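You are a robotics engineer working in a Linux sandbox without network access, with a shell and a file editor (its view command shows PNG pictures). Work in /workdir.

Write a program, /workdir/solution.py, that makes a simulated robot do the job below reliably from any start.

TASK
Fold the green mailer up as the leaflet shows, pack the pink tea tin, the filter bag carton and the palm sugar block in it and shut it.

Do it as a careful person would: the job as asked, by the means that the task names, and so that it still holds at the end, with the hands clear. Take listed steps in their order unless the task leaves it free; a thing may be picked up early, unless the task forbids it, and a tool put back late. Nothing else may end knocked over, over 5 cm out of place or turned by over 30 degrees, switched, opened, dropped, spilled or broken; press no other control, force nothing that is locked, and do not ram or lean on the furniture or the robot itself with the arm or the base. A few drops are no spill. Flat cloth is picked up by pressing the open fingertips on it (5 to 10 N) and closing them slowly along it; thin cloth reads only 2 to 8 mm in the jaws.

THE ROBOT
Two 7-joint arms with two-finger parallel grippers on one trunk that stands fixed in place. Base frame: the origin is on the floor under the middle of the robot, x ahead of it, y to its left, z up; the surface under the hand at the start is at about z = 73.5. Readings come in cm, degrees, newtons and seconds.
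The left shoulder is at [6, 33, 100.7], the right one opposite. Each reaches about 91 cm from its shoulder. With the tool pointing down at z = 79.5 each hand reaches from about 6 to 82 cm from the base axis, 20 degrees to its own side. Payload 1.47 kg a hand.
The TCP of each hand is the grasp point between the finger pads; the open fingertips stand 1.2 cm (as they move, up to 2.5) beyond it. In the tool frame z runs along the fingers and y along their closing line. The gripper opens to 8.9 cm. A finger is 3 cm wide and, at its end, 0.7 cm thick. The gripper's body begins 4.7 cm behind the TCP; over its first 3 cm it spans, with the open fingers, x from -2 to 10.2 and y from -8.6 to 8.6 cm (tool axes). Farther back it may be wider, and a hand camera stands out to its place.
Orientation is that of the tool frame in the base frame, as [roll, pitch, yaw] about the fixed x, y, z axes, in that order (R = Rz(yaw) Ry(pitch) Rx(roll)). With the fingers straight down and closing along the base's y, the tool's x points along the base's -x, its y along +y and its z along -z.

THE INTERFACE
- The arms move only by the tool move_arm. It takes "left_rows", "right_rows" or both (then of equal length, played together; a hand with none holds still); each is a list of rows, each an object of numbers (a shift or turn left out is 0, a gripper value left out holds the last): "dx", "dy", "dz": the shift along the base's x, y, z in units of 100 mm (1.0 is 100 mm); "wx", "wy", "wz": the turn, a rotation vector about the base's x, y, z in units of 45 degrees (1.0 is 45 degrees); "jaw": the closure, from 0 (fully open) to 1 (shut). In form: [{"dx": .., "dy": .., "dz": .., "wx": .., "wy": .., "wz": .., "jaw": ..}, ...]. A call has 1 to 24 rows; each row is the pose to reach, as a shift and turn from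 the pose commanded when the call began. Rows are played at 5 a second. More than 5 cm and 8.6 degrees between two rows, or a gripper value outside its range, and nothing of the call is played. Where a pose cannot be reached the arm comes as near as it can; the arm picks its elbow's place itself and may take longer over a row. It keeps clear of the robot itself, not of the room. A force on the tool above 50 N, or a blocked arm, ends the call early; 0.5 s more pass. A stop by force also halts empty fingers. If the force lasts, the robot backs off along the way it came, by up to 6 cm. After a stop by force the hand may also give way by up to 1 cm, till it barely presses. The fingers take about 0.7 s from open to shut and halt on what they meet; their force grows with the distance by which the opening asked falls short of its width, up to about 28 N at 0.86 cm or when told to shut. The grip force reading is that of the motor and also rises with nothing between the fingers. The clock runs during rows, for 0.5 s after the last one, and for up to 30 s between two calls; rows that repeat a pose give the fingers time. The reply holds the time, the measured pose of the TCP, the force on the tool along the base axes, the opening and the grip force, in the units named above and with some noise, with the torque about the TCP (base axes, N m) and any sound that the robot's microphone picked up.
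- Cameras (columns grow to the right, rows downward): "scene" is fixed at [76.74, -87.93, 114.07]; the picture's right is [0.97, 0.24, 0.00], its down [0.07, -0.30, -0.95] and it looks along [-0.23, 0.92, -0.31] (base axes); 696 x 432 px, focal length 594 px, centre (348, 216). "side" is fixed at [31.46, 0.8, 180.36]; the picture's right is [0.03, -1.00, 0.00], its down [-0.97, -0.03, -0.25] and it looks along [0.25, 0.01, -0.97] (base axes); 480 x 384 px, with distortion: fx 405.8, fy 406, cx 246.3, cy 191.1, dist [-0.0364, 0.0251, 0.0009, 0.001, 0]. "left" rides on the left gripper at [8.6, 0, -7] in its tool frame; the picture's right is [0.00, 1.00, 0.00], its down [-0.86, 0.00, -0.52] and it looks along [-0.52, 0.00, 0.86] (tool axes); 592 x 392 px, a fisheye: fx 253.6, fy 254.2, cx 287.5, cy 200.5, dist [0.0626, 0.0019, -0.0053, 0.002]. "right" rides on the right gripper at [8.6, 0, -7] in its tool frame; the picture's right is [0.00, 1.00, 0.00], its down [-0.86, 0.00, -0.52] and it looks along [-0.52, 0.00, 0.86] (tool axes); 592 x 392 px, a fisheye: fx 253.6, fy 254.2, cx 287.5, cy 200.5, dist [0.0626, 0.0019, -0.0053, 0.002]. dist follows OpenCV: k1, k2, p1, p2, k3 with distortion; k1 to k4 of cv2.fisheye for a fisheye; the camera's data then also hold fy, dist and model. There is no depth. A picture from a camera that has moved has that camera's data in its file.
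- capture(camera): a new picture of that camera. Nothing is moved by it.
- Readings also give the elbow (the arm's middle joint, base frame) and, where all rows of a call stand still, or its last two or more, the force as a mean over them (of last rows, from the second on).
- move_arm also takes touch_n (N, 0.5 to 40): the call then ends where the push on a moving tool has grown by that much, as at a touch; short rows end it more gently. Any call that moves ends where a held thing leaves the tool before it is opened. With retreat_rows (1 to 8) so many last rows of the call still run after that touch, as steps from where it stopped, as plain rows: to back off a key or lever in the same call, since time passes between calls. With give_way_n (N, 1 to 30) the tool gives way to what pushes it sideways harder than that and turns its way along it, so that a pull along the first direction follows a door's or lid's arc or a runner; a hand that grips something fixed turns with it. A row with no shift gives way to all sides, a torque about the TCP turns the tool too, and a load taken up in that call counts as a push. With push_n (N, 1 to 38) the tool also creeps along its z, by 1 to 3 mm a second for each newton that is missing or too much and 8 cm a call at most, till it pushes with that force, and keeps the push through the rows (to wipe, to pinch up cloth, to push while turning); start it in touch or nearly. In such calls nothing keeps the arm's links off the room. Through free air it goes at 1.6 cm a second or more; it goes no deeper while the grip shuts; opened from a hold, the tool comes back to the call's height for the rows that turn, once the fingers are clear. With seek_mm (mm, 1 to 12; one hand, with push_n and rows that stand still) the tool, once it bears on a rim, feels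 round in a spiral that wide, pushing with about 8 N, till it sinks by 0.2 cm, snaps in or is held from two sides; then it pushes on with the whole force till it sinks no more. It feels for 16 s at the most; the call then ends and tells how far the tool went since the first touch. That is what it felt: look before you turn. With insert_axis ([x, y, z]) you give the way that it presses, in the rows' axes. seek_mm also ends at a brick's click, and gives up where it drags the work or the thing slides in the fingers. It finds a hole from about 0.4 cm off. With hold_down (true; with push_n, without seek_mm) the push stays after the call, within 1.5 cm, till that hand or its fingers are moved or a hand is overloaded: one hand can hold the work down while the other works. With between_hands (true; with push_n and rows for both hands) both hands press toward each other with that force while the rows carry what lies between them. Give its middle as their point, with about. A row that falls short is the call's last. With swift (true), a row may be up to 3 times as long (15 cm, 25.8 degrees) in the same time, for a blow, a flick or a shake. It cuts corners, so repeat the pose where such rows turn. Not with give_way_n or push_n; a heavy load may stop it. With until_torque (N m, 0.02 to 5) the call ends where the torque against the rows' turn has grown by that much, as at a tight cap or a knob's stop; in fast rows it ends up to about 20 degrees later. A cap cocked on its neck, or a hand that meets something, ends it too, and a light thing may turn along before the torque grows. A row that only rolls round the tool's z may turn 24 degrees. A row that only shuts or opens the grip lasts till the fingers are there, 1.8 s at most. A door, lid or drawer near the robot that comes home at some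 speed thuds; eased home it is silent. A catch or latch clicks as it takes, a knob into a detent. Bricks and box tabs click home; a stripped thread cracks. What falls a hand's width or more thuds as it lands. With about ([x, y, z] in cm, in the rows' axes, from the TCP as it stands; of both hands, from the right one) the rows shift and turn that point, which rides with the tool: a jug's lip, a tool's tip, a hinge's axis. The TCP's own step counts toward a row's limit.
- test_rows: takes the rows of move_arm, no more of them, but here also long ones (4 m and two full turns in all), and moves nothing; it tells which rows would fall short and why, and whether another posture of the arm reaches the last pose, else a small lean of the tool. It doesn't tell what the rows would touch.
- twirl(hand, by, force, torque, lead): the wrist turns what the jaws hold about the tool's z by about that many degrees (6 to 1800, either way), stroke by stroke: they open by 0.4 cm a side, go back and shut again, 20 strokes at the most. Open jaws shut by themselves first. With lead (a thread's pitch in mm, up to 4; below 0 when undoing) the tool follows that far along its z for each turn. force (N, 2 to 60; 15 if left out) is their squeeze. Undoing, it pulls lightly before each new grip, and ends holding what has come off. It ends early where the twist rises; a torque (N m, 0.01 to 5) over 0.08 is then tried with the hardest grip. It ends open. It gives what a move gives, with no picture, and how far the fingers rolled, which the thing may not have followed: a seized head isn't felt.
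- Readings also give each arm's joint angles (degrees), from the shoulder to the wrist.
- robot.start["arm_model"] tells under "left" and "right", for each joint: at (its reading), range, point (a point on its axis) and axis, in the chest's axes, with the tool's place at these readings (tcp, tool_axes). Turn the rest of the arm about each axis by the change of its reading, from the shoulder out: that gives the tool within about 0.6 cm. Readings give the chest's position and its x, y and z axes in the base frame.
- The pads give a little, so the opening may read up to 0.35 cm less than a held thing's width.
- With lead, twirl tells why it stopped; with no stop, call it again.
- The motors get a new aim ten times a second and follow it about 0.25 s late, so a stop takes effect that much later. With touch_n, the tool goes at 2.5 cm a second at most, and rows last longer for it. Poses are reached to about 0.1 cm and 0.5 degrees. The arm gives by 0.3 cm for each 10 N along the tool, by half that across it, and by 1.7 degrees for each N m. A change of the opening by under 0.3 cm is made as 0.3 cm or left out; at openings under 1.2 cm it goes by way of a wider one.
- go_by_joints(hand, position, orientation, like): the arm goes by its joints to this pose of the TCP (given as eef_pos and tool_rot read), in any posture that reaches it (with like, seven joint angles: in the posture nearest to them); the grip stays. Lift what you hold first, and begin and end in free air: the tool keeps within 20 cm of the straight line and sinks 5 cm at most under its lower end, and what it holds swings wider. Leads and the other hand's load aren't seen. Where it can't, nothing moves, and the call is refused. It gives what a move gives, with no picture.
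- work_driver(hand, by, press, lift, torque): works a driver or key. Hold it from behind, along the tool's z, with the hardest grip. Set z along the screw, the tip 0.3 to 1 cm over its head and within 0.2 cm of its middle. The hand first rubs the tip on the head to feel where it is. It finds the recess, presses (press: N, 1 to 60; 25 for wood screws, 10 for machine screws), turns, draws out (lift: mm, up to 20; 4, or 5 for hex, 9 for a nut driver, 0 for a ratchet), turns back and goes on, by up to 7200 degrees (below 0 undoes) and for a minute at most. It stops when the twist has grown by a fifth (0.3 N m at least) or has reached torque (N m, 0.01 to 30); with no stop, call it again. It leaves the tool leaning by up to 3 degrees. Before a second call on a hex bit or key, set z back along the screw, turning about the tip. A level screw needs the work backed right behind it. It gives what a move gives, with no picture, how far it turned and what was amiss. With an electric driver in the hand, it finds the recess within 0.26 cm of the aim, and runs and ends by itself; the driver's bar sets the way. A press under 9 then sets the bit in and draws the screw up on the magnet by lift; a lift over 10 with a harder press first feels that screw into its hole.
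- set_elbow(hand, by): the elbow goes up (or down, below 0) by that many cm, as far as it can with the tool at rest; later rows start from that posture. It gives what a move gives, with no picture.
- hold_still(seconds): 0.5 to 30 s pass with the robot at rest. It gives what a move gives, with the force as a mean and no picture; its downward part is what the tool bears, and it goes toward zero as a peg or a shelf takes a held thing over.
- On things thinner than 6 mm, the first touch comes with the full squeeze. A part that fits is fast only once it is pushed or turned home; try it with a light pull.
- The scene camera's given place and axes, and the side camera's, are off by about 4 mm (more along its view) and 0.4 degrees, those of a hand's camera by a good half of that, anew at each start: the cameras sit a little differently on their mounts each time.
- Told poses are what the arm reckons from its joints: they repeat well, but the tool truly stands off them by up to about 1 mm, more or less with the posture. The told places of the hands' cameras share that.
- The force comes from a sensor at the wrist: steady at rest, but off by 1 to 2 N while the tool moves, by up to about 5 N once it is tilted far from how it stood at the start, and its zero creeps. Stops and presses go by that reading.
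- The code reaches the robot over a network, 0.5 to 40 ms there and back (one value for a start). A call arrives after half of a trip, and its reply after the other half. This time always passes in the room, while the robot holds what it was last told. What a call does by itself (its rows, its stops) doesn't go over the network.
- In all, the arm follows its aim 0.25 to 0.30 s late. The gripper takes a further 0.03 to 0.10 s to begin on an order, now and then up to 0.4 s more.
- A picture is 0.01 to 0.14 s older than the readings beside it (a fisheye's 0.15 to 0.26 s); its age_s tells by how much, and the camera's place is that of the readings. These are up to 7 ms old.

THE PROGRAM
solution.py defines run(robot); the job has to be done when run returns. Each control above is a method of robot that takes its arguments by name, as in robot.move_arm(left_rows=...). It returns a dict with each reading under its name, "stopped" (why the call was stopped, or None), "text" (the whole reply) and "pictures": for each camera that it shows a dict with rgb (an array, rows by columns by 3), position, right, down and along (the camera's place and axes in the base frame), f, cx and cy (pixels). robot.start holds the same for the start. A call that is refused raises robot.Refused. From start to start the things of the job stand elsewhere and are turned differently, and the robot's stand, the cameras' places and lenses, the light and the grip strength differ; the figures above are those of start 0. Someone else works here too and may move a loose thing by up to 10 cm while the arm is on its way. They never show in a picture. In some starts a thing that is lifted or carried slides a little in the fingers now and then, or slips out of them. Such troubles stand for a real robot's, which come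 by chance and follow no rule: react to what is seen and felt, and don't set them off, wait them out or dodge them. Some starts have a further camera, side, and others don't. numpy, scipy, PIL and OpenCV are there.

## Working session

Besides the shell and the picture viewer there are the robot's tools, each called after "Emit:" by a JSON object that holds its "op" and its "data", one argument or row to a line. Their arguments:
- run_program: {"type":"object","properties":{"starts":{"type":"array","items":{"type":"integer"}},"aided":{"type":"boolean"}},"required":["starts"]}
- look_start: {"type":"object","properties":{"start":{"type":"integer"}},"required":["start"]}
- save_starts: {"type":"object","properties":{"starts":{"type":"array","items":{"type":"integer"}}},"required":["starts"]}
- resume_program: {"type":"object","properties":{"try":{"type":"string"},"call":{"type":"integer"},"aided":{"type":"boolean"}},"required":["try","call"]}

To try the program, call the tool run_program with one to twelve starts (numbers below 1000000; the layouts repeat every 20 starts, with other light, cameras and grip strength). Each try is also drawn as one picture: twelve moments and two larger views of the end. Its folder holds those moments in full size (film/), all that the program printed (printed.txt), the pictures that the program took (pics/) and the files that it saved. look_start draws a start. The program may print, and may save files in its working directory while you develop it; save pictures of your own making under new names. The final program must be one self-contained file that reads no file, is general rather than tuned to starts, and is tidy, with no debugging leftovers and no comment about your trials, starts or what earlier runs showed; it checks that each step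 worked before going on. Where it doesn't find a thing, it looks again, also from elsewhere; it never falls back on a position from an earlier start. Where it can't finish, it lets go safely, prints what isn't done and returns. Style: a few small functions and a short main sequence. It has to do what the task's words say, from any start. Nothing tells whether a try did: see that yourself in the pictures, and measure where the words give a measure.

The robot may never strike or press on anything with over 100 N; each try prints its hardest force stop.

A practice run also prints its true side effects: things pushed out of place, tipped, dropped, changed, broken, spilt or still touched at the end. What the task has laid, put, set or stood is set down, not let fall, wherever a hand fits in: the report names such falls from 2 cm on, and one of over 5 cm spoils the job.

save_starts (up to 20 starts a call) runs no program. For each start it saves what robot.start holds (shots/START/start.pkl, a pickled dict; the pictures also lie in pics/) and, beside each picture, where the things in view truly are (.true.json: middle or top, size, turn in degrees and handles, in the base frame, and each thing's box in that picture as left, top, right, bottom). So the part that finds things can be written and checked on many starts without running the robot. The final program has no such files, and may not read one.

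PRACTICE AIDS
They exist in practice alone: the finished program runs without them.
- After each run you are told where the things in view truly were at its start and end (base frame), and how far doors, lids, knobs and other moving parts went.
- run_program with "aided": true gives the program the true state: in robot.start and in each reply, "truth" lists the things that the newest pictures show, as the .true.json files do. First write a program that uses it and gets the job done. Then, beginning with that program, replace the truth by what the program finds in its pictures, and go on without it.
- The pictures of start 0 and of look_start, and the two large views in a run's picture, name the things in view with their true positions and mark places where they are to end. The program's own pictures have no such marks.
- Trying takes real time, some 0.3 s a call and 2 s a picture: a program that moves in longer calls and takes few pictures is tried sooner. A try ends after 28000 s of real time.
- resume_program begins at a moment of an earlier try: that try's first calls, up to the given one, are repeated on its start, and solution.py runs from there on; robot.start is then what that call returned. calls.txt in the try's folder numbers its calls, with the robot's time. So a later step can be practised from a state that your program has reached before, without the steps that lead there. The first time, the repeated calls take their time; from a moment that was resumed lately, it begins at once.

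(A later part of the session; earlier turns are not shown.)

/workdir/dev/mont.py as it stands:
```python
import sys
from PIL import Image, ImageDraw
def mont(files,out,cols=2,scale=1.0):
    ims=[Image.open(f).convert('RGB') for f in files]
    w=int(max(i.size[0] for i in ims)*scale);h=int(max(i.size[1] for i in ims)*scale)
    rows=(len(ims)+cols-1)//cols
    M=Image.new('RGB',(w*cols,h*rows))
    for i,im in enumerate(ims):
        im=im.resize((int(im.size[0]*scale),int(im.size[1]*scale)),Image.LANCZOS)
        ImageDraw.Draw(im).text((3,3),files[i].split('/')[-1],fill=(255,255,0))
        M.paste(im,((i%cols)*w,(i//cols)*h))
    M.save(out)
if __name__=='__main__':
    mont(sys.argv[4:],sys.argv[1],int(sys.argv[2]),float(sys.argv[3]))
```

View /tmp/m.png

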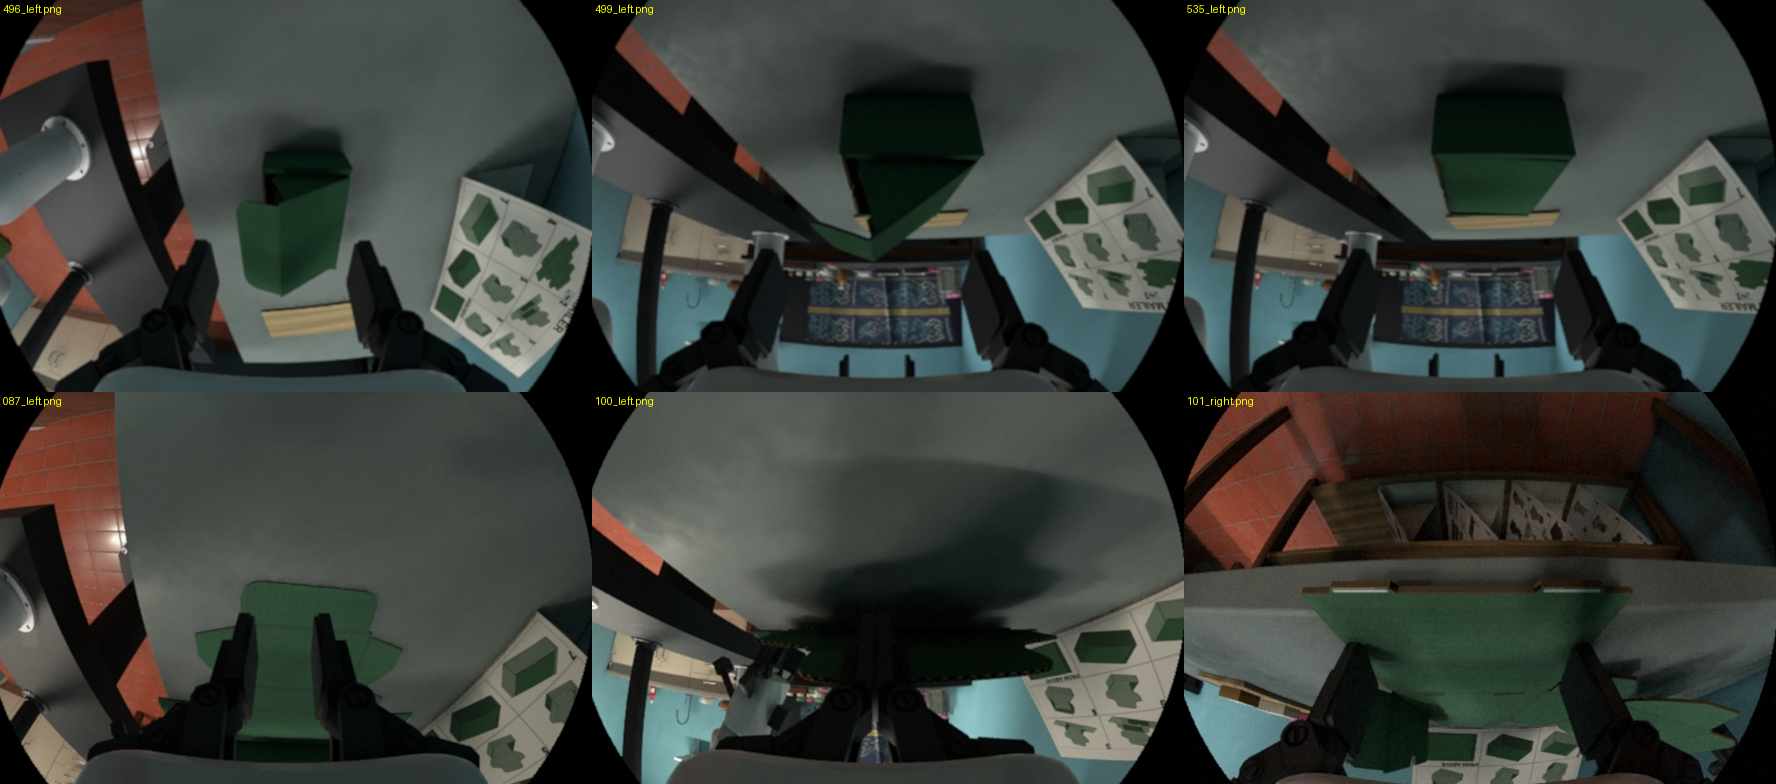

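```bash
cd /workdir; ls runs/126_start247/film; sed -n '418,444p' runs/126_start247/calls.txt | tr '\n' ';'; echo; sed -n '378,402p' runs/126_start241/calls.txt | tr '\n' ';'; P=runs/126_start247/pics; python3 dev/mont.py /tmp/m.png 3 1.0 $P/474_left.png $P/475_right.png $P/477_left.png $P/482_left.png $P/483_right.png $(ls runs/126_start247/film/* | sed -n 11p)
```

```text
00_0s.png
01_35s.png
02_62s.png
03_102s.png
04_133s.png
05_188s.png
06_242s.png
07_346s.png
08_440s.png
09_611s.png
10_719s.png
11_805s.png
418 705.2 s move_arm;419 708.2 s move_arm;420 708.2 s capture;421 708.2 s capture;422 710.7 s move_arm;423 712.6 s move_arm;424 713.9 s go_by_joints;425 715.1 s go_by_joints;426 715.1 s capture;427 715.2 s capture;428 717.5 s move_arm;429 717.5 s capture;430 717.6 s capture;431 719.1 s move_arm;432 720.3 s move_arm;433 720.3 s capture;434 720.4 s capture;435 725.7 s move_arm;436 728.0 s move_arm;437 730.3 s move_arm;438 732.4 s move_arm;439 734.8 s move_arm;440 740.3 s hold_still;441 742.5 s move_arm;442 743.5 s move_arm;443 744.4 s move_arm;444 746.2 s move_arm;
378 636.8 s capture;379 636.8 s capture;380 638.9 s move_arm;381 638.9 s capture;382 638.9 s capture;383 640.4 s move_arm;384 641.6 s move_arm;385 641.6 s capture;386 641.6 s capture;387 646.9 s move_arm;388 649.3 s move_arm;389 651.1 s move_arm;390 653.3 s move_arm;391 655.6 s move_arm;392 661.1 s hold_still;393 663.3 s move_arm;394 664.2 s move_arm;395 666.0 s move_arm;396 667.3 s go_by_joints;397 668.5 s go_by_joints;398 668.5 s capture;399 668.5 s capture;400 671.0 s move_arm;401 671.1 s capture;402 673.5 s move_arm;
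```

View /tmp/m.png

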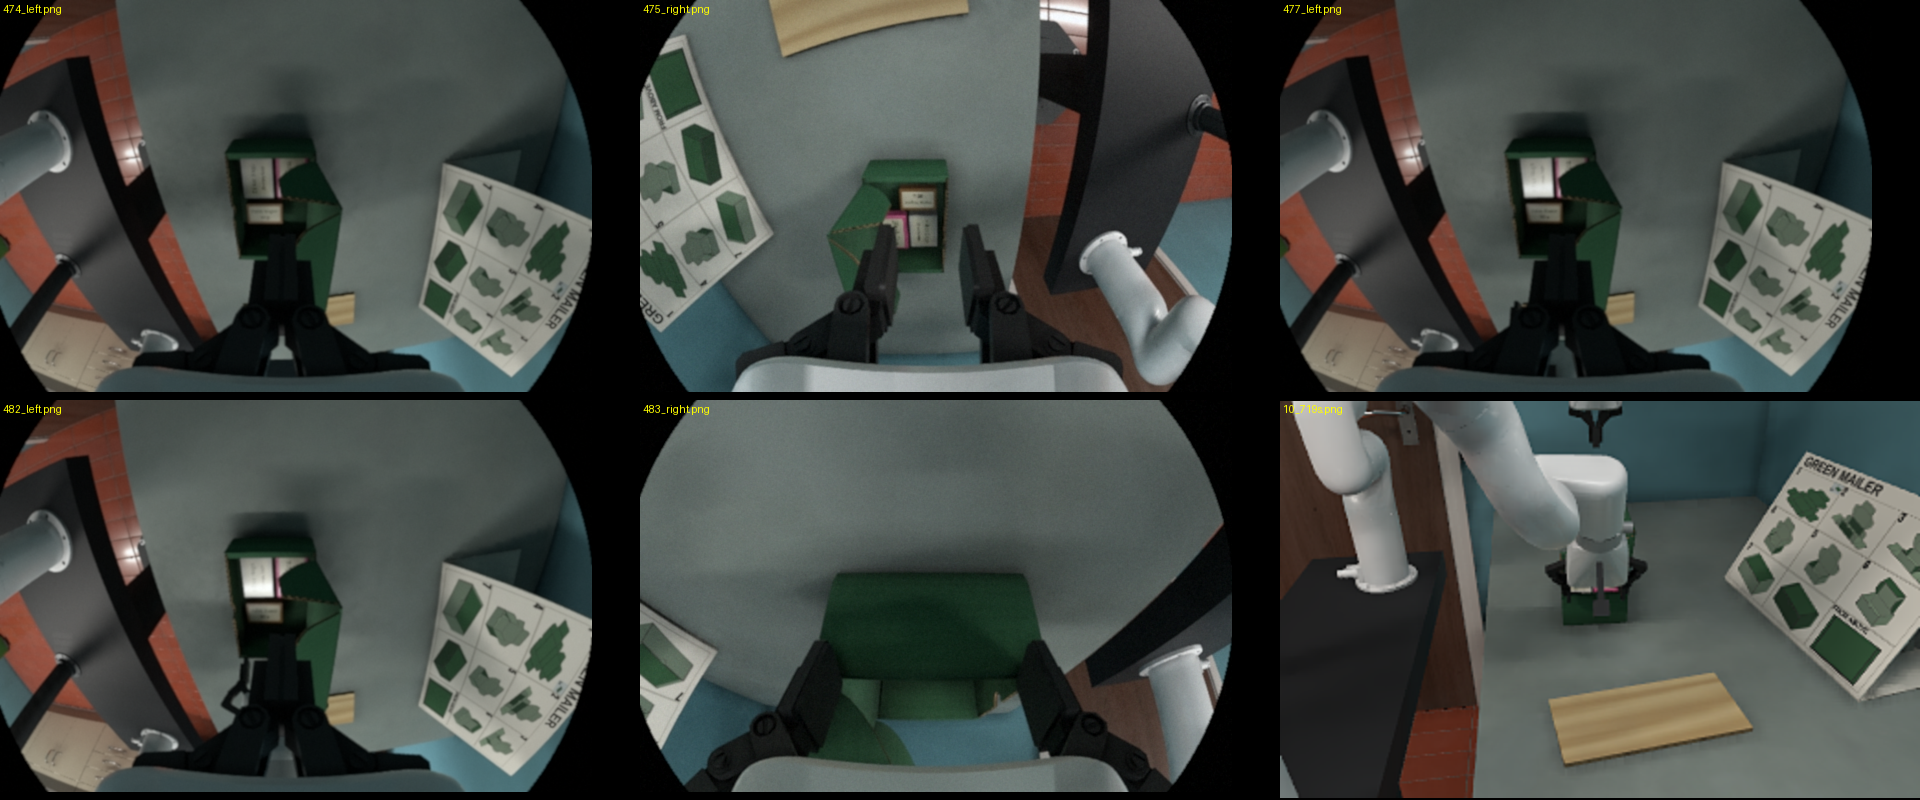

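Emit:
{"op": "run_program", "data": {
  "starts": [250,251,252,253,254,255,256,257,258,259]
}}

```text
start 250: the program ran to its end; ended at 759 s after 444 calls; force stops 0; side effects: none; picture: runs/127_start250/film.png
truly, at the start (base frame, cm): green mailer middle [44.9, 34.2, 73.6], turned -133.0 degrees; pink tea tin middle [61.7, -3.6, 75.4], turned 163.0 degrees; green mailer inside top [45.2, 34.0, 73.8], turned -133.0 degrees; filter bag carton middle [58.5, -12.0, 75.3], turned 154.0 degrees; palm sugar block middle [55.3, -20.5, 75.3], turned 162.0 degrees; green mailer left outer wall middle [53.4, 43.4, 73.6], turned to -0.0 degrees (shut 90.0, open 0.0); green mailer left wall top middle [55.8, 46.0, 73.6], turned to 0.0 degrees (shut 90.0, open 0.0); green mailer left front ear middle [46.3, 48.8, 73.6], turned to -0.0 degrees (shut 90.0, open 0.0); green mailer left inner wall middle [58.1, 48.5, 73.6], turned to 0.0 degrees (shut 90.0, open 0.0); green mailer left back ear middle [59.4, 36.7, 73.6], turned to 0.0 degrees (shut 90.0, open 0.0); green mailer front wall middle [38.3, 40.4, 73.6], turned to 0.0 degrees (shut 90.0, open 0.0); green mailer back wall middle [51.6, 28.1, 73.6], turned to -0.0 degrees (shut 90.0, open 0.0); green mailer left lid wing middle [65.3, 29.7, 73.6], turned to 0.0 degrees (shut 90.0, open 0.0); green mailer lid middle [58.1, 22.1, 73.6], turned to -0.0 degrees (shut 90.0, open 0.0); green mailer right outer wall middle [36.5, 25.1, 73.6], turned to -0.0 degrees (shut 90.0, open 0.0); order board middle [58.5, -12.0, 73.9], turned 159.0 degrees
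truly, at the end (base frame, cm): green mailer middle [48.6, 17.3, 73.6], turned -89.0 degrees; pink tea tin middle [51.7, 20.9, 74.8], turned -91.0 degrees; green mailer inside top [49.0, 17.3, 73.8], turned -89.0 degrees; filter bag carton middle [46.4, 20.8, 74.7], turned -89.0 degrees; palm sugar block middle [47.3, 14.2, 74.7], turned -179.0 degrees; green mailer right wall top middle [48.7, 8.2, 80.0], turned to 89.9 degrees (shut 90.0, open 0.0); green mailer left wall top middle [48.5, 26.3, 79.9], turned to 92.7 degrees (shut 90.0, open 0.0); green mailer right lid wing middle [48.7, 9.0, 77.5], turned to 89.0 degrees (shut 90.0, open 0.0); green mailer left lid wing middle [48.6, 25.5, 77.5], turned to 89.0 degrees (shut 90.0, open 0.0); green mailer right outer wall middle [48.7, 7.9, 76.8], turned to 89.6 degrees (shut 90.0, open 0.0); green mailer right front ear middle [45.4, 8.2, 76.7], turned to 89.5 degrees (shut 90.0, open 0.0); green mailer right inner wall middle [48.7, 8.6, 76.9], turned to 89.4 degrees (shut 90.0, open 0.0); green mailer left outer wall middle [48.5, 26.6, 76.8], turned to 89.6 degrees (shut 90.0, open 0.0); green mailer left front ear middle [45.2, 26.2, 76.7], turned to 89.5 degrees (shut 90.0, open 0.0); green mailer left inner wall middle [48.5, 25.9, 76.8], turned to 86.7 degrees (shut 90.0, open 0.0); green mailer lid middle [48.7, 17.3, 79.8], turned to 90.2 degrees (shut 90.0, open 0.0)
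truly, parts that move: green mailer left outer wall turns from 90 (shut) to 0 (open) degrees: -0 at the start, -0 to 90.4 on the way, 89.6 at the end; green mailer left wall top turns from 90 (shut) to 0 (open) degrees: 0 at the start, -0.6 to 98.2 on the way, 92.7 at the end; green mailer left front ear turns from 90 (shut) to 0 (open) degrees: -0 at the start, -56.3 to 151.8 on the way, 89.5 at the end; green mailer left inner wall turns from 90 (shut) to 0 (open) degrees: 0 at the start, 0 to 109.8 on the way, 86.7 at the end; green mailer left back ear turns from 90 (shut) to 0 (open) degrees: 0 at the start, -52.2 to 154.5 on the way, 89.5 at the end; green mailer front wall turns from 90 (shut) to 0 (open) degrees: 0 at the start, 0 to 154.3 on the way, 89.2 at the end; green mailer back wall turns from 90 (shut) to 0 (open) degrees: -0 at the start, -0 to 154.2 on the way, 91.1 at the end; green mailer left lid wing turns from 90 (shut) to 0 (open) degrees: 0 at the start, 0 to 148.8 on the way, 89 at the end
The mailer is folded, packed and shut.

start 251: the program ran to its end; ended at 740 s after 433 calls; force stops 0; side effects: none; picture: runs/127_start251/film.png
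truly, at the start (base frame, cm): green mailer middle [60.5, 26.4, 73.6], turned -99.0 degrees; pink tea tin middle [56.9, -26.9, 75.4], turned 3.0 degrees; green mailer inside top [60.9, 26.3, 73.8], turned -99.0 degrees; filter bag carton middle [57.1, -17.9, 75.3], turned -6.0 degrees; palm sugar block middle [57.3, -8.9, 75.3], turned 2.0 degrees; green mailer front wall middle [51.6, 27.8, 73.6], turned to 0.0 degrees (shut 90.0, open 0.0); green mailer left front ear middle [53.6, 39.3, 73.6], turned to -0.0 degrees (shut 90.0, open 0.0); green mailer left outer wall middle [62.6, 38.7, 73.6], turned to -0.0 degrees (shut 90.0, open 0.0); green mailer left wall top middle [63.1, 42.1, 73.6], turned to 0.0 degrees (shut 90.0, open 0.0); green mailer left inner wall middle [63.7, 45.5, 73.6], turned to 0.0 degrees (shut 90.0, open 0.0); green mailer right front ear middle [49.8, 16.4, 73.6], turned to -0.0 degrees (shut 90.0, open 0.0); green mailer back wall middle [69.5, 24.9, 73.6], turned to -0.0 degrees (shut 90.0, open 0.0); green mailer left back ear middle [71.2, 36.4, 73.6], turned to 0.0 degrees (shut 90.0, open 0.0); green mailer right outer wall middle [58.5, 14.0, 73.6], turned to -0.0 degrees (shut 90.0, open 0.0); green mailer right wall top middle [57.9, 10.6, 73.6], turned to 0.0 degrees (shut 90.0, open 0.0); green mailer right back ear middle [67.4, 13.4, 73.6], turned to 0.0 degrees (shut 90.0, open 0.0)
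truly, at the end (base frame, cm): green mailer middle [50.8, 14.6, 73.6], turned -92.0 degrees; pink tea tin middle [54.0, 18.2, 74.8], turned 88.0 degrees; green mailer inside top [51.2, 14.6, 73.8], turned -92.0 degrees; filter bag carton middle [48.7, 18.4, 74.7], turned 90.0 degrees; palm sugar block middle [49.2, 11.7, 74.7], turned 178.0 degrees; green mailer right wall top middle [50.6, 5.6, 80.0], turned to 88.2 degrees (shut 90.0, open 0.0); green mailer left wall top middle [51.1, 23.6, 79.9], turned to 92.2 degrees (shut 90.0, open 0.0); green mailer right lid wing middle [50.6, 6.4, 77.5], turned to 89.6 degrees (shut 90.0, open 0.0); green mailer left lid wing middle [51.1, 22.8, 77.5], turned to 89.5 degrees (shut 90.0, open 0.0); green mailer right front ear middle [47.2, 5.7, 76.7], turned to 89.5 degrees (shut 90.0, open 0.0); green mailer right outer wall middle [50.5, 5.3, 76.8], turned to 89.6 degrees (shut 90.0, open 0.0); green mailer left outer wall middle [51.1, 24.0, 76.8], turned to 89.6 degrees (shut 90.0, open 0.0); green mailer left front ear middle [47.8, 23.7, 76.7], turned to 89.5 degrees (shut 90.0, open 0.0); green mailer right inner wall middle [50.6, 6.0, 76.9], turned to 91.1 degrees (shut 90.0, open 0.0); green mailer left inner wall middle [51.1, 23.3, 76.8], turned to 87.2 degrees (shut 90.0, open 0.0); green mailer lid middle [50.9, 14.6, 79.8], turned to 90.0 degrees (shut 90.0, open 0.0)
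truly, parts that move: green mailer front wall turns from 90 (shut) to 0 (open) degrees: 0 at the start, 0 to 150.4 on the way, 89.2 at the end; green mailer left front ear turns from 90 (shut) to 0 (open) degrees: -0 at the start, -41.8 to 149.5 on the way, 89.5 at the end; green mailer left outer wall turns from 90 (shut) to 0 (open) degrees: -0 at the start, -0.7 to 90.4 on the way, 89.6 at the end; green mailer left wall top turns from 90 (shut) to 0 (open) degrees: 0 at the start, -0.5 to 98.4 on the way, 92.2 at the end; green mailer left inner wall turns from 90 (shut) to 0 (open) degrees: 0 at the start, 0 to 109.7 on the way, 87.2 at the end; green mailer right front ear turns from 90 (shut) to 0 (open) degrees: -0 at the start, -41.8 to 151.2 on the way, 89.5 at the end; green mailer back wall turns from 90 (shut) to 0 (open) degrees: -0 at the start, -0.1 to 152.3 on the way, 91.1 at the end; green mailer left back ear turns from 90 (shut) to 0 (open) degrees: 0 at the start, -45.1 to 154.8 on the way, 89.5 at the end
pack: the mailer is not seen
The mailer is folded, packed and shut.

start 252: the program ran to its end; ended at 716 s after 423 calls; force stops 0; side effects: none; picture: runs/127_start252/film.png
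truly, at the start (base frame, cm): green mailer middle [49.6, 13.2, 73.6], turned 67.0 degrees; pink tea tin middle [60.2, -12.9, 75.4], turned -179.0 degrees; green mailer inside top [49.2, 13.4, 73.8], turned 67.0 degrees; filter bag carton middle [59.7, -21.8, 75.3], turned 172.0 degrees; palm sugar block middle [59.2, -30.8, 75.3], turned 180.0 degrees; green mailer back wall middle [41.2, 16.8, 73.6], turned to -0.0 degrees (shut 90.0, open 0.0); green mailer lid middle [33.1, 20.3, 73.6], turned to -0.0 degrees (shut 90.0, open 0.0); green mailer right back ear middle [46.0, 27.4, 73.6], turned to 0.0 degrees (shut 90.0, open 0.0); green mailer left back ear middle [36.8, 6.1, 73.6], turned to 0.0 degrees (shut 90.0, open 0.0); green mailer right lid wing middle [37.2, 30.0, 73.6], turned to 0.0 degrees (shut 90.0, open 0.0); green mailer right outer wall middle [54.5, 24.7, 73.6], turned to -0.0 degrees (shut 90.0, open 0.0); green mailer left lid wing middle [28.8, 10.7, 73.6], turned to 0.0 degrees (shut 90.0, open 0.0); green mailer left outer wall middle [44.6, 1.7, 73.6], turned to -0.0 degrees (shut 90.0, open 0.0); green mailer right wall top middle [55.9, 27.9, 73.6], turned to 0.0 degrees (shut 90.0, open 0.0); green mailer front wall middle [57.8, 9.6, 73.6], turned to 0.0 degrees (shut 90.0, open 0.0); green mailer tuck flap middle [25.3, 23.7, 73.6], turned to -0.0 degrees (shut 90.0, open 0.0)
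truly, at the end (base frame, cm): green mailer middle [49.1, 17.2, 73.6], turned -90.0 degrees; pink tea tin middle [52.0, 20.7, 74.8], turned -89.0 degrees; filter bag carton middle [47.0, 20.9, 74.7], turned -90.0 degrees; palm sugar block middle [47.7, 14.3, 74.7], turned 0.0 degrees; green mailer right wall top middle [49.0, 8.2, 79.9], turned to 91.0 degrees (shut 90.0, open 0.0); green mailer left wall top middle [49.1, 26.3, 79.9], turned to 92.3 degrees (shut 90.0, open 0.0); green mailer right lid wing middle [49.1, 9.1, 77.5], turned to 90.9 degrees (shut 90.0, open 0.0); green mailer left lid wing middle [49.2, 25.5, 77.5], turned to 89.4 degrees (shut 90.0, open 0.0); green mailer right outer wall middle [49.0, 7.9, 76.8], turned to 89.6 degrees (shut 90.0, open 0.0); green mailer right front ear middle [45.7, 8.2, 76.7], turned to 89.5 degrees (shut 90.0, open 0.0); green mailer right inner wall middle [49.0, 8.6, 76.8], turned to 88.3 degrees (shut 90.0, open 0.0); green mailer left outer wall middle [49.1, 26.6, 76.8], turned to 89.6 degrees (shut 90.0, open 0.0); green mailer left front ear middle [45.8, 26.3, 76.7], turned to 89.5 degrees (shut 90.0, open 0.0); green mailer left inner wall middle [49.1, 25.9, 76.8], turned to 87.0 degrees (shut 90.0, open 0.0); green mailer lid middle [49.1, 17.2, 79.8], turned to 90.5 degrees (shut 90.0, open 0.0); green mailer right back ear middle [52.2, 8.2, 76.6], turned to 89.5 degrees (shut 90.0, open 0.0)
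truly, parts that move: green mailer back wall turns from 90 (shut) to 0 (open) degrees: -0 at the start, -0 to 154 on the way, 90.9 at the end; green mailer lid turns from 90 (shut) to 0 (open) degrees: -0 at the start, -25.5 to 90.5 on the way, 90.5 at the end; green mailer right back ear turns from 90 (shut) to 0 (open) degrees: 0 at the start, -51.1 to 160.9 on the way, 89.5 at the end; green mailer left back ear turns from 90 (shut) to 0 (open) degrees: 0 at the start, -51.1 to 155.6 on the way, 89.5 at the end; green mailer right lid wing turns from 90 (shut) to 0 (open) degrees: 0 at the start, -1.9 to 156 on the way, 90.9 at the end; green mailer right outer wall turns from 90 (shut) to 0 (open) degrees: -0 at the start, -0 to 90.4 on the way, 89.6 at the end; green mailer left lid wing turns from 90 (shut) to 0 (open) degrees: 0 at the start, 0 to 153.4 on the way, 89.4 at the end; green mailer left outer wall turns from 90 (shut) to 0 (open) degrees: -0 at the start, -0.3 to 90.4 on the way, 89.6 at the end
The mailer is folded, packed and shut.

start 253: the program ran to its end; ended at 696 s after 414 calls; force stops 0; side effects: none; picture: runs/127_start253/film.png
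truly, at the start (base frame, cm): green mailer middle [46.3, 15.0, 73.6], turned -79.0 degrees; pink tea tin middle [64.9, -21.4, 75.4], turned 125.0 degrees; green mailer inside top [46.7, 15.1, 73.8], turned -79.0 degrees; filter bag carton middle [57.1, -26.0, 75.3], turned 116.0 degrees; palm sugar block middle [49.4, -30.6, 75.3], turned 124.0 degrees; green mailer front wall middle [37.4, 13.4, 73.6], turned to 0.0 degrees (shut 90.0, open 0.0); green mailer left outer wall middle [44.0, 27.3, 73.6], turned to -0.0 degrees (shut 90.0, open 0.0); green mailer left front ear middle [35.4, 24.8, 73.6], turned to -0.0 degrees (shut 90.0, open 0.0); green mailer back wall middle [55.2, 16.7, 73.6], turned to -0.0 degrees (shut 90.0, open 0.0); green mailer left wall top middle [43.4, 30.7, 73.6], turned to 0.0 degrees (shut 90.0, open 0.0); green mailer left back ear middle [52.9, 28.1, 73.6], turned to 0.0 degrees (shut 90.0, open 0.0); green mailer right outer wall middle [48.6, 2.7, 73.6], turned to -0.0 degrees (shut 90.0, open 0.0); green mailer right front ear middle [39.6, 2.0, 73.6], turned to -0.0 degrees (shut 90.0, open 0.0); green mailer left inner wall middle [42.7, 34.1, 73.6], turned to 0.0 degrees (shut 90.0, open 0.0); green mailer right back ear middle [57.2, 5.2, 73.6], turned to 0.0 degrees (shut 90.0, open 0.0); green mailer right wall top middle [49.2, -0.7, 73.6], turned to 0.0 degrees (shut 90.0, open 0.0)
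truly, at the end (base frame, cm): green mailer middle [49.3, 14.5, 73.6], turned -95.0 degrees; pink tea tin middle [52.4, 18.2, 74.8], turned -91.0 degrees; green mailer inside top [49.7, 14.5, 73.8], turned -95.0 degrees; filter bag carton middle [47.1, 18.6, 74.7], turned -94.0 degrees; palm sugar block middle [47.6, 11.8, 74.7], turned 176.0 degrees; green mailer right wall top middle [48.6, 5.5, 79.9], turned to 91.0 degrees (shut 90.0, open 0.0); green mailer left wall top middle [50.1, 23.5, 79.9], turned to 92.1 degrees (shut 90.0, open 0.0); green mailer right lid wing middle [48.7, 6.3, 77.5], turned to 89.0 degrees (shut 90.0, open 0.0); green mailer left lid wing middle [50.0, 22.7, 77.5], turned to 89.0 degrees (shut 90.0, open 0.0); green mailer left outer wall middle [50.1, 23.9, 76.8], turned to 89.6 degrees (shut 90.0, open 0.0); green mailer right front ear middle [45.3, 5.8, 76.7], turned to 89.5 degrees (shut 90.0, open 0.0); green mailer left front ear middle [46.8, 23.8, 76.7], turned to 89.5 degrees (shut 90.0, open 0.0); green mailer right outer wall middle [48.6, 5.2, 76.8], turned to 89.6 degrees (shut 90.0, open 0.0); green mailer right inner wall middle [48.6, 5.9, 76.8], turned to 88.4 degrees (shut 90.0, open 0.0); green mailer left inner wall middle [50.0, 23.1, 76.8], turned to 87.3 degrees (shut 90.0, open 0.0); green mailer lid middle [49.4, 14.5, 79.8], turned to 90.2 degrees (shut 90.0, open 0.0)
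truly, parts that move: green mailer front wall turns from 90 (shut) to 0 (open) degrees: 0 at the start, 0 to 151.3 on the way, 89.3 at the end; green mailer left outer wall turns from 90 (shut) to 0 (open) degrees: -0 at the start, -0.5 to 90.4 on the way, 89.6 at the end; green mailer left front ear turns from 90 (shut) to 0 (open) degrees: -0 at the start, -45.4 to 151.3 on the way, 89.5 at the end; green mailer back wall turns from 90 (shut) to 0 (open) degrees: -0 at the start, -0.1 to 151.5 on the way, 91 at the end; green mailer left wall top turns from 90 (shut) to 0 (open) degrees: 0 at the start, -0.7 to 97.9 on the way, 92.1 at the end; green mailer left back ear turns from 90 (shut) to 0 (open) degrees: 0 at the start, -42.1 to 155.2 on the way, 89.5 at the end; green mailer right outer wall turns from 90 (shut) to 0 (open) degrees: -0 at the start, -0 to 90.4 on the way, 89.6 at the end; green mailer right front ear turns from 90 (shut) to 0 (open) degrees: -0 at the start, -45.4 to 150 on the way, 89.5 at the end
The mailer is folded, packed and shut.

start 254: the program ran to its end; ended at 685 s after 412 calls; force stops 0; side effects: none; picture: runs/127_start254/film.png
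truly, at the start (base frame, cm): green mailer middle [56.7, 8.7, 73.6], turned -4.0 degrees; pink tea tin middle [52.9, -27.1, 75.4], turned -98.0 degrees; green mailer inside top [56.8, 9.1, 73.8], turned -4.0 degrees; filter bag carton middle [61.7, -28.9, 75.3], turned -107.0 degrees; palm sugar block middle [70.5, -30.8, 75.3], turned -99.0 degrees; green mailer left outer wall middle [44.3, 9.7, 73.6], turned to -0.0 degrees (shut 90.0, open 0.0); green mailer left wall top middle [40.8, 9.9, 73.6], turned to -0.0 degrees (shut 90.0, open 0.0); green mailer left back ear middle [45.8, 18.5, 73.6], turned to 0.0 degrees (shut 90.0, open 0.0); green mailer left inner wall middle [37.4, 10.2, 73.6], turned to -0.0 degrees (shut 90.0, open 0.0); green mailer left front ear middle [44.5, 0.7, 73.6], turned to -0.0 degrees (shut 90.0, open 0.0); green mailer back wall middle [57.4, 17.7, 73.6], turned to -0.0 degrees (shut 90.0, open 0.0); green mailer left lid wing middle [47.6, 27.5, 73.6], turned to 0.0 degrees (shut 90.0, open 0.0); green mailer front wall middle [56.0, -0.3, 73.6], turned to 0.0 degrees (shut 90.0, open 0.0); green mailer lid middle [58.1, 26.6, 73.6], turned to -0.0 degrees (shut 90.0, open 0.0); green mailer right back ear middle [69.0, 16.7, 73.6], turned to 0.0 degrees (shut 90.0, open 0.0); green mailer right outer wall middle [69.2, 7.8, 73.6], turned to -0.0 degrees (shut 90.0, open 0.0)
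truly, at the end (base frame, cm): green mailer middle [47.9, 15.2, 73.6], turned -91.0 degrees; pink tea tin middle [50.9, 18.8, 74.8], turned 90.0 degrees; green mailer inside top [48.3, 15.2, 73.8], turned -91.0 degrees; filter bag carton middle [45.4, 18.8, 74.7], turned 91.0 degrees; palm sugar block middle [46.4, 12.2, 74.7], turned 0.0 degrees; green mailer right wall top middle [47.7, 6.1, 79.9], turned to 92.9 degrees (shut 90.0, open 0.0); green mailer left wall top middle [48.0, 24.2, 79.9], turned to 92.2 degrees (shut 90.0, open 0.0); green mailer right lid wing middle [47.8, 6.9, 77.4], turned to 89.0 degrees (shut 90.0, open 0.0); green mailer left lid wing middle [48.0, 23.4, 77.4], turned to 89.6 degrees (shut 90.0, open 0.0); green mailer right outer wall middle [47.7, 5.8, 76.8], turned to 89.6 degrees (shut 90.0, open 0.0); green mailer right front ear middle [44.4, 6.2, 76.7], turned to 89.5 degrees (shut 90.0, open 0.0); green mailer right inner wall middle [47.7, 6.5, 76.8], turned to 86.4 degrees (shut 90.0, open 0.0); green mailer left front ear middle [44.7, 24.2, 76.7], turned to 89.5 degrees (shut 90.0, open 0.0); green mailer left outer wall middle [48.0, 24.5, 76.8], turned to 89.6 degrees (shut 90.0, open 0.0); green mailer left inner wall middle [48.0, 23.8, 76.8], turned to 87.1 degrees (shut 90.0, open 0.0); green mailer lid middle [47.9, 15.2, 79.7], turned to 91.2 degrees (shut 90.0, open 0.0)
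truly, parts that move: green mailer left outer wall turns from 90 (shut) to 0 (open) degrees: -0 at the start, -0.4 to 90.4 on the way, 89.6 at the end; green mailer left wall top turns from 90 (shut) to 0 (open) degrees: -0 at the start, -0.6 to 98 on the way, 92.2 at the end; green mailer left back ear turns from 90 (shut) to 0 (open) degrees: 0 at the start, -36.3 to 152.1 on the way, 89.5 at the end; green mailer left inner wall turns from 90 (shut) to 0 (open) degrees: -0 at the start, -0 to 106.7 on the way, 87.1 at the end; green mailer left front ear turns from 90 (shut) to 0 (open) degrees: -0 at the start, -52.6 to 154 on the way, 89.5 at the end; green mailer back wall turns from 90 (shut) to 0 (open) degrees: -0 at the start, -0 to 150.1 on the way, 91.1 at the end; green mailer left lid wing turns from 90 (shut) to 0 (open) degrees: 0 at the start, 0 to 153.6 on the way, 89.6 at the end; green mailer front wall turns from 90 (shut) to 0 (open) degrees: 0 at the start, 0 to 153.3 on the way, 89.3 at the end
The mailer is folded, packed and shut.

start 255: the program ran to its end; ended at 740 s after 427 calls; force stops 0; side effects: none; picture: runs/127_start255/film.png
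truly, at the start (base frame, cm): green mailer middle [40.8, 27.4, 73.6], turned -155.0 degrees; pink tea tin middle [64.5, -21.6, 75.4], turned 57.0 degrees; green mailer inside top [40.9, 27.0, 73.8], turned -155.0 degrees; filter bag carton middle [57.3, -16.1, 75.3], turned 48.0 degrees; palm sugar block middle [50.2, -10.6, 75.3], turned 56.0 degrees; green mailer back wall middle [44.6, 19.2, 73.6], turned to -0.0 degrees (shut 90.0, open 0.0); green mailer right back ear middle [34.0, 14.4, 73.6], turned to 0.0 degrees (shut 90.0, open 0.0); green mailer lid middle [48.3, 11.1, 73.6], turned to -0.0 degrees (shut 90.0, open 0.0); green mailer right outer wall middle [29.4, 22.1, 73.6], turned to -0.0 degrees (shut 90.0, open 0.0); green mailer right lid wing middle [38.8, 6.6, 73.6], turned to 0.0 degrees (shut 90.0, open 0.0); green mailer left back ear middle [55.0, 24.2, 73.6], turned to 0.0 degrees (shut 90.0, open 0.0); green mailer right wall top middle [26.3, 20.7, 73.6], turned to -0.0 degrees (shut 90.0, open 0.0); green mailer front wall middle [37.0, 35.6, 73.6], turned to 0.0 degrees (shut 90.0, open 0.0); green mailer left outer wall middle [52.1, 32.6, 73.6], turned to -0.0 degrees (shut 90.0, open 0.0); green mailer left lid wing middle [57.9, 15.5, 73.6], turned to 0.0 degrees (shut 90.0, open 0.0); green mailer right front ear middle [26.5, 30.6, 73.6], turned to -0.0 degrees (shut 90.0, open 0.0)
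truly, at the end (base frame, cm): green mailer middle [48.0, 17.1, 73.6], turned -91.0 degrees; pink tea tin middle [50.9, 20.8, 74.8], turned 89.0 degrees; green mailer inside top [48.4, 17.1, 73.8], turned -91.0 degrees; filter bag carton middle [45.9, 20.7, 74.7], turned 89.0 degrees; palm sugar block middle [46.4, 14.1, 74.7], turned 180.0 degrees; green mailer right wall top middle [47.8, 8.1, 80.0], turned to 87.4 degrees (shut 90.0, open 0.0); green mailer left wall top middle [48.2, 26.2, 79.9], turned to 93.0 degrees (shut 90.0, open 0.0); green mailer right lid wing middle [47.9, 8.9, 77.4], turned to 89.0 degrees (shut 90.0, open 0.0); green mailer left lid wing middle [48.3, 25.4, 77.4], turned to 89.0 degrees (shut 90.0, open 0.0); green mailer right outer wall middle [47.8, 7.8, 76.8], turned to 89.6 degrees (shut 90.0, open 0.0); green mailer right front ear middle [44.5, 8.2, 76.7], turned to 89.5 degrees (shut 90.0, open 0.0); green mailer right inner wall middle [47.8, 8.5, 76.9], turned to 92.0 degrees (shut 90.0, open 0.0); green mailer left outer wall middle [48.2, 26.5, 76.8], turned to 89.6 degrees (shut 90.0, open 0.0); green mailer left front ear middle [44.9, 26.2, 76.7], turned to 89.5 degrees (shut 90.0, open 0.0); green mailer left inner wall middle [48.2, 25.8, 76.8], turned to 86.4 degrees (shut 90.0, open 0.0); green mailer lid middle [48.1, 17.1, 79.8], turned to 90.8 degrees (shut 90.0, open 0.0)
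truly, parts that move: green mailer back wall turns from 90 (shut) to 0 (open) degrees: -0 at the start, -0 to 152.7 on the way, 91 at the end; green mailer right back ear turns from 90 (shut) to 0 (open) degrees: 0 at the start, -46.6 to 159.9 on the way, 89.5 at the end; green mailer lid turns from 90 (shut) to 0 (open) degrees: -0 at the start, -25.6 to 90.8 on the way, 90.8 at the end; green mailer right outer wall turns from 90 (shut) to 0 (open) degrees: -0 at the start, -0 to 90.4 on the way, 89.6 at the end; green mailer right lid wing turns from 90 (shut) to 0 (open) degrees: 0 at the start, -1.7 to 152.2 on the way, 89 at the end; green mailer left back ear turns from 90 (shut) to 0 (open) degrees: 0 at the start, -46.6 to 154.1 on the way, 89.5 at the end; green mailer right wall top turns from 90 (shut) to 0 (open) degrees: -0 at the start, -0 to 98.1 on the way, 87.4 at the end; green mailer front wall turns from 90 (shut) to 0 (open) degrees: 0 at the start, 0 to 153.1 on the way, 89.4 at the end
The mailer is folded, packed and shut.

start 256: the program ran to its end; ended at 679 s after 404 calls; force stops 0; side effects: none; picture: runs/127_start256/film.png
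truly, at the start (base frame, cm): green mailer middle [50.2, 12.3, 73.6], turned 1.0 degrees; pink tea tin middle [57.5, -29.0, 75.4], turned 13.0 degrees; green mailer inside top [50.2, 12.7, 73.8], turned 1.0 degrees; filter bag carton middle [56.1, -20.1, 75.3], turned 4.0 degrees; palm sugar block middle [54.7, -11.2, 75.3], turned 12.0 degrees; green mailer left outer wall middle [37.7, 12.0, 73.6], turned to -0.0 degrees (shut 90.0, open 0.0); green mailer left back ear middle [38.4, 21.0, 73.6], turned to 0.0 degrees (shut 90.0, open 0.0); green mailer back wall middle [50.0, 21.4, 73.6], turned to -0.0 degrees (shut 90.0, open 0.0); green mailer left wall top middle [34.2, 11.9, 73.6], turned to -0.0 degrees (shut 90.0, open 0.0); green mailer left front ear middle [38.8, 3.1, 73.6], turned to -0.0 degrees (shut 90.0, open 0.0); green mailer left inner wall middle [30.8, 11.9, 73.6], turned to -0.0 degrees (shut 90.0, open 0.0); green mailer front wall middle [50.4, 3.3, 73.6], turned to 0.0 degrees (shut 90.0, open 0.0); green mailer left lid wing middle [39.3, 30.1, 73.6], turned to 0.0 degrees (shut 90.0, open 0.0); order board middle [56.1, -20.1, 73.9], turned 9.0 degrees; green mailer lid middle [49.8, 30.3, 73.6], turned to -0.0 degrees (shut 90.0, open 0.0); green mailer right back ear middle [61.6, 21.5, 73.6], turned to 0.0 degrees (shut 90.0, open 0.0)
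truly, at the end (base frame, cm): green mailer middle [48.0, 17.2, 73.6], turned -91.0 degrees; pink tea tin middle [51.0, 20.8, 74.8], turned 90.0 degrees; green mailer inside top [48.4, 17.2, 73.8], turned -91.0 degrees; filter bag carton middle [45.6, 20.8, 74.7], turned 90.0 degrees; palm sugar block middle [46.5, 14.1, 74.7], turned -179.0 degrees; green mailer right wall top middle [47.8, 8.1, 80.0], turned to 89.2 degrees (shut 90.0, open 0.0); green mailer left wall top middle [48.1, 26.2, 79.9], turned to 91.9 degrees (shut 90.0, open 0.0); green mailer right lid wing middle [47.9, 8.9, 77.4], turned to 89.0 degrees (shut 90.0, open 0.0); green mailer left lid wing middle [48.2, 25.4, 77.4], turned to 89.0 degrees (shut 90.0, open 0.0); green mailer right front ear middle [44.5, 8.2, 76.7], turned to 89.5 degrees (shut 90.0, open 0.0); green mailer left front ear middle [44.8, 26.2, 76.7], turned to 89.5 degrees (shut 90.0, open 0.0); green mailer left outer wall middle [48.1, 26.5, 76.8], turned to 89.6 degrees (shut 90.0, open 0.0); green mailer right outer wall middle [47.8, 7.8, 76.8], turned to 89.6 degrees (shut 90.0, open 0.0); green mailer right inner wall middle [47.8, 8.5, 76.9], turned to 90.1 degrees (shut 90.0, open 0.0); green mailer left inner wall middle [48.1, 25.8, 76.8], turned to 87.4 degrees (shut 90.0, open 0.0); green mailer lid middle [48.0, 17.2, 79.7], turned to 91.1 degrees (shut 90.0, open 0.0)
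truly, parts that move: green mailer left outer wall turns from 90 (shut) to 0 (open) degrees: -0 at the start, -0 to 90.4 on the way, 89.6 at the end; green mailer left back ear turns from 90 (shut) to 0 (open) degrees: 0 at the start, -40.8 to 152.4 on the way, 89.5 at the end; green mailer back wall turns from 90 (shut) to 0 (open) degrees: -0 at the start, -0 to 151.2 on the way, 91.2 at the end; green mailer left wall top turns from 90 (shut) to 0 (open) degrees: -0 at the start, -0.5 to 97.6 on the way, 91.9 at the end; green mailer left front ear turns from 90 (shut) to 0 (open) degrees: -0 at the start, -56.5 to 151 on the way, 89.5 at the end; green mailer left inner wall turns from 90 (shut) to 0 (open) degrees: -0 at the start, -0 to 109.9 on the way, 87.4 at the end; green mailer front wall turns from 90 (shut) to 0 (open) degrees: 0 at the start, 0 to 154.4 on the way, 89.2 at the end; green mailer left lid wing turns from 90 (shut) to 0 (open) degrees: 0 at the start, 0 to 152.7 on the way, 89 at the end
The mailer is folded, packed and shut.

start 257: the program ran to its end; ended at 802 s after 486 calls; force stops 0; side effects: none; picture: runs/127_start257/film.png
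truly, at the start (base frame, cm): green mailer middle [57.2, 8.1, 73.6], turned -132.0 degrees; pink tea tin middle [52.8, -23.7, 75.4], turned -101.0 degrees; green mailer inside top [57.5, 7.8, 73.8], turned -132.0 degrees; filter bag carton middle [61.5, -26.1, 75.3], turned -110.0 degrees; palm sugar block middle [70.2, -28.4, 75.3], turned -102.0 degrees; green mailer front wall middle [50.5, 14.2, 73.6], turned to 0.0 degrees (shut 90.0, open 0.0); green mailer right front ear middle [42.8, 5.5, 73.6], turned to -0.0 degrees (shut 90.0, open 0.0); order board middle [61.5, -26.1, 73.9], turned -105.0 degrees; green mailer right outer wall middle [48.8, -1.2, 73.6], turned to -0.0 degrees (shut 90.0, open 0.0); green mailer left front ear middle [58.4, 22.7, 73.6], turned to -0.0 degrees (shut 90.0, open 0.0); green mailer right wall top middle [46.5, -3.7, 73.6], turned to 0.0 degrees (shut 90.0, open 0.0); green mailer right inner wall middle [44.2, -6.3, 73.6], turned to 0.0 degrees (shut 90.0, open 0.0); green mailer left outer wall middle [65.6, 17.4, 73.6], turned to -0.0 degrees (shut 90.0, open 0.0); green mailer back wall middle [63.9, 2.0, 73.6], turned to -0.0 degrees (shut 90.0, open 0.0); green mailer right back ear middle [56.0, -6.5, 73.6], turned to 0.0 degrees (shut 90.0, open 0.0); green mailer right lid wing middle [63.5, -11.8, 73.6], turned to 0.0 degrees (shut 90.0, open 0.0)
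truly, at the end (base frame, cm): green mailer middle [48.7, 15.1, 73.6], turned -93.0 degrees; pink tea tin middle [51.8, 18.7, 74.8], turned 85.0 degrees; green mailer inside top [49.0, 15.1, 73.8], turned -93.0 degrees; filter bag carton middle [46.6, 18.8, 74.7], turned -93.0 degrees; palm sugar block middle [47.3, 12.2, 74.7], turned -3.0 degrees; green mailer right wall top middle [48.1, 6.1, 79.9], turned to 92.3 degrees (shut 90.0, open 0.0); green mailer left wall top middle [49.2, 24.1, 79.9], turned to 92.0 degrees (shut 90.0, open 0.0); green mailer right lid wing middle [48.2, 6.9, 77.4], turned to 89.0 degrees (shut 90.0, open 0.0); green mailer left lid wing middle [49.2, 23.3, 77.4], turned to 89.7 degrees (shut 90.0, open 0.0); green mailer right outer wall middle [48.1, 5.8, 76.8], turned to 89.6 degrees (shut 90.0, open 0.0); green mailer right front ear middle [44.8, 6.3, 76.7], turned to 89.5 degrees (shut 90.0, open 0.0); green mailer right inner wall middle [48.1, 6.5, 76.8], turned to 87.0 degrees (shut 90.0, open 0.0); green mailer left outer wall middle [49.2, 24.5, 76.8], turned to 89.6 degrees (shut 90.0, open 0.0); green mailer left front ear middle [45.9, 24.3, 76.7], turned to 89.5 degrees (shut 90.0, open 0.0); green mailer left inner wall middle [49.2, 23.7, 76.8], turned to 87.4 degrees (shut 90.0, open 0.0); green mailer lid middle [48.7, 15.1, 79.7], turned to 90.9 degrees (shut 90.0, open 0.0)
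truly, parts that move: green mailer front wall turns from 90 (shut) to 0 (open) degrees: 0 at the start, 0 to 154 on the way, 89.3 at the end; green mailer right front ear turns from 90 (shut) to 0 (open) degrees: -0 at the start, -55.1 to 149.6 on the way, 89.5 at the end; green mailer right outer wall turns from 90 (shut) to 0 (open) degrees: -0 at the start, -0 to 90.4 on the way, 89.6 at the end; green mailer left front ear turns from 90 (shut) to 0 (open) degrees: -0 at the start, -55.1 to 151.6 on the way, 89.5 at the end; green mailer right wall top turns from 90 (shut) to 0 (open) degrees: 0 at the start, 0 to 98.4 on the way, 92.3 at the end; green mailer right inner wall turns from 90 (shut) to 0 (open) degrees: 0 at the start, 0 to 107.5 on the way, 87 at the end; green mailer left outer wall turns from 90 (shut) to 0 (open) degrees: -0 at the start, -0.2 to 90.4 on the way, 89.6 at the end; green mailer back wall turns from 90 (shut) to 0 (open) degrees: -0 at the start, -0 to 154.1 on the way, 91.1 at the end
pack: the filter bag carton is not gripped well
pack: the filter bag carton has slipped from the fingers
The mailer is folded, packed and shut.

start 258: the program ran to its end; ended at 747 s after 439 calls; force stops 0; side effects: none; picture: runs/127_start258/film.png
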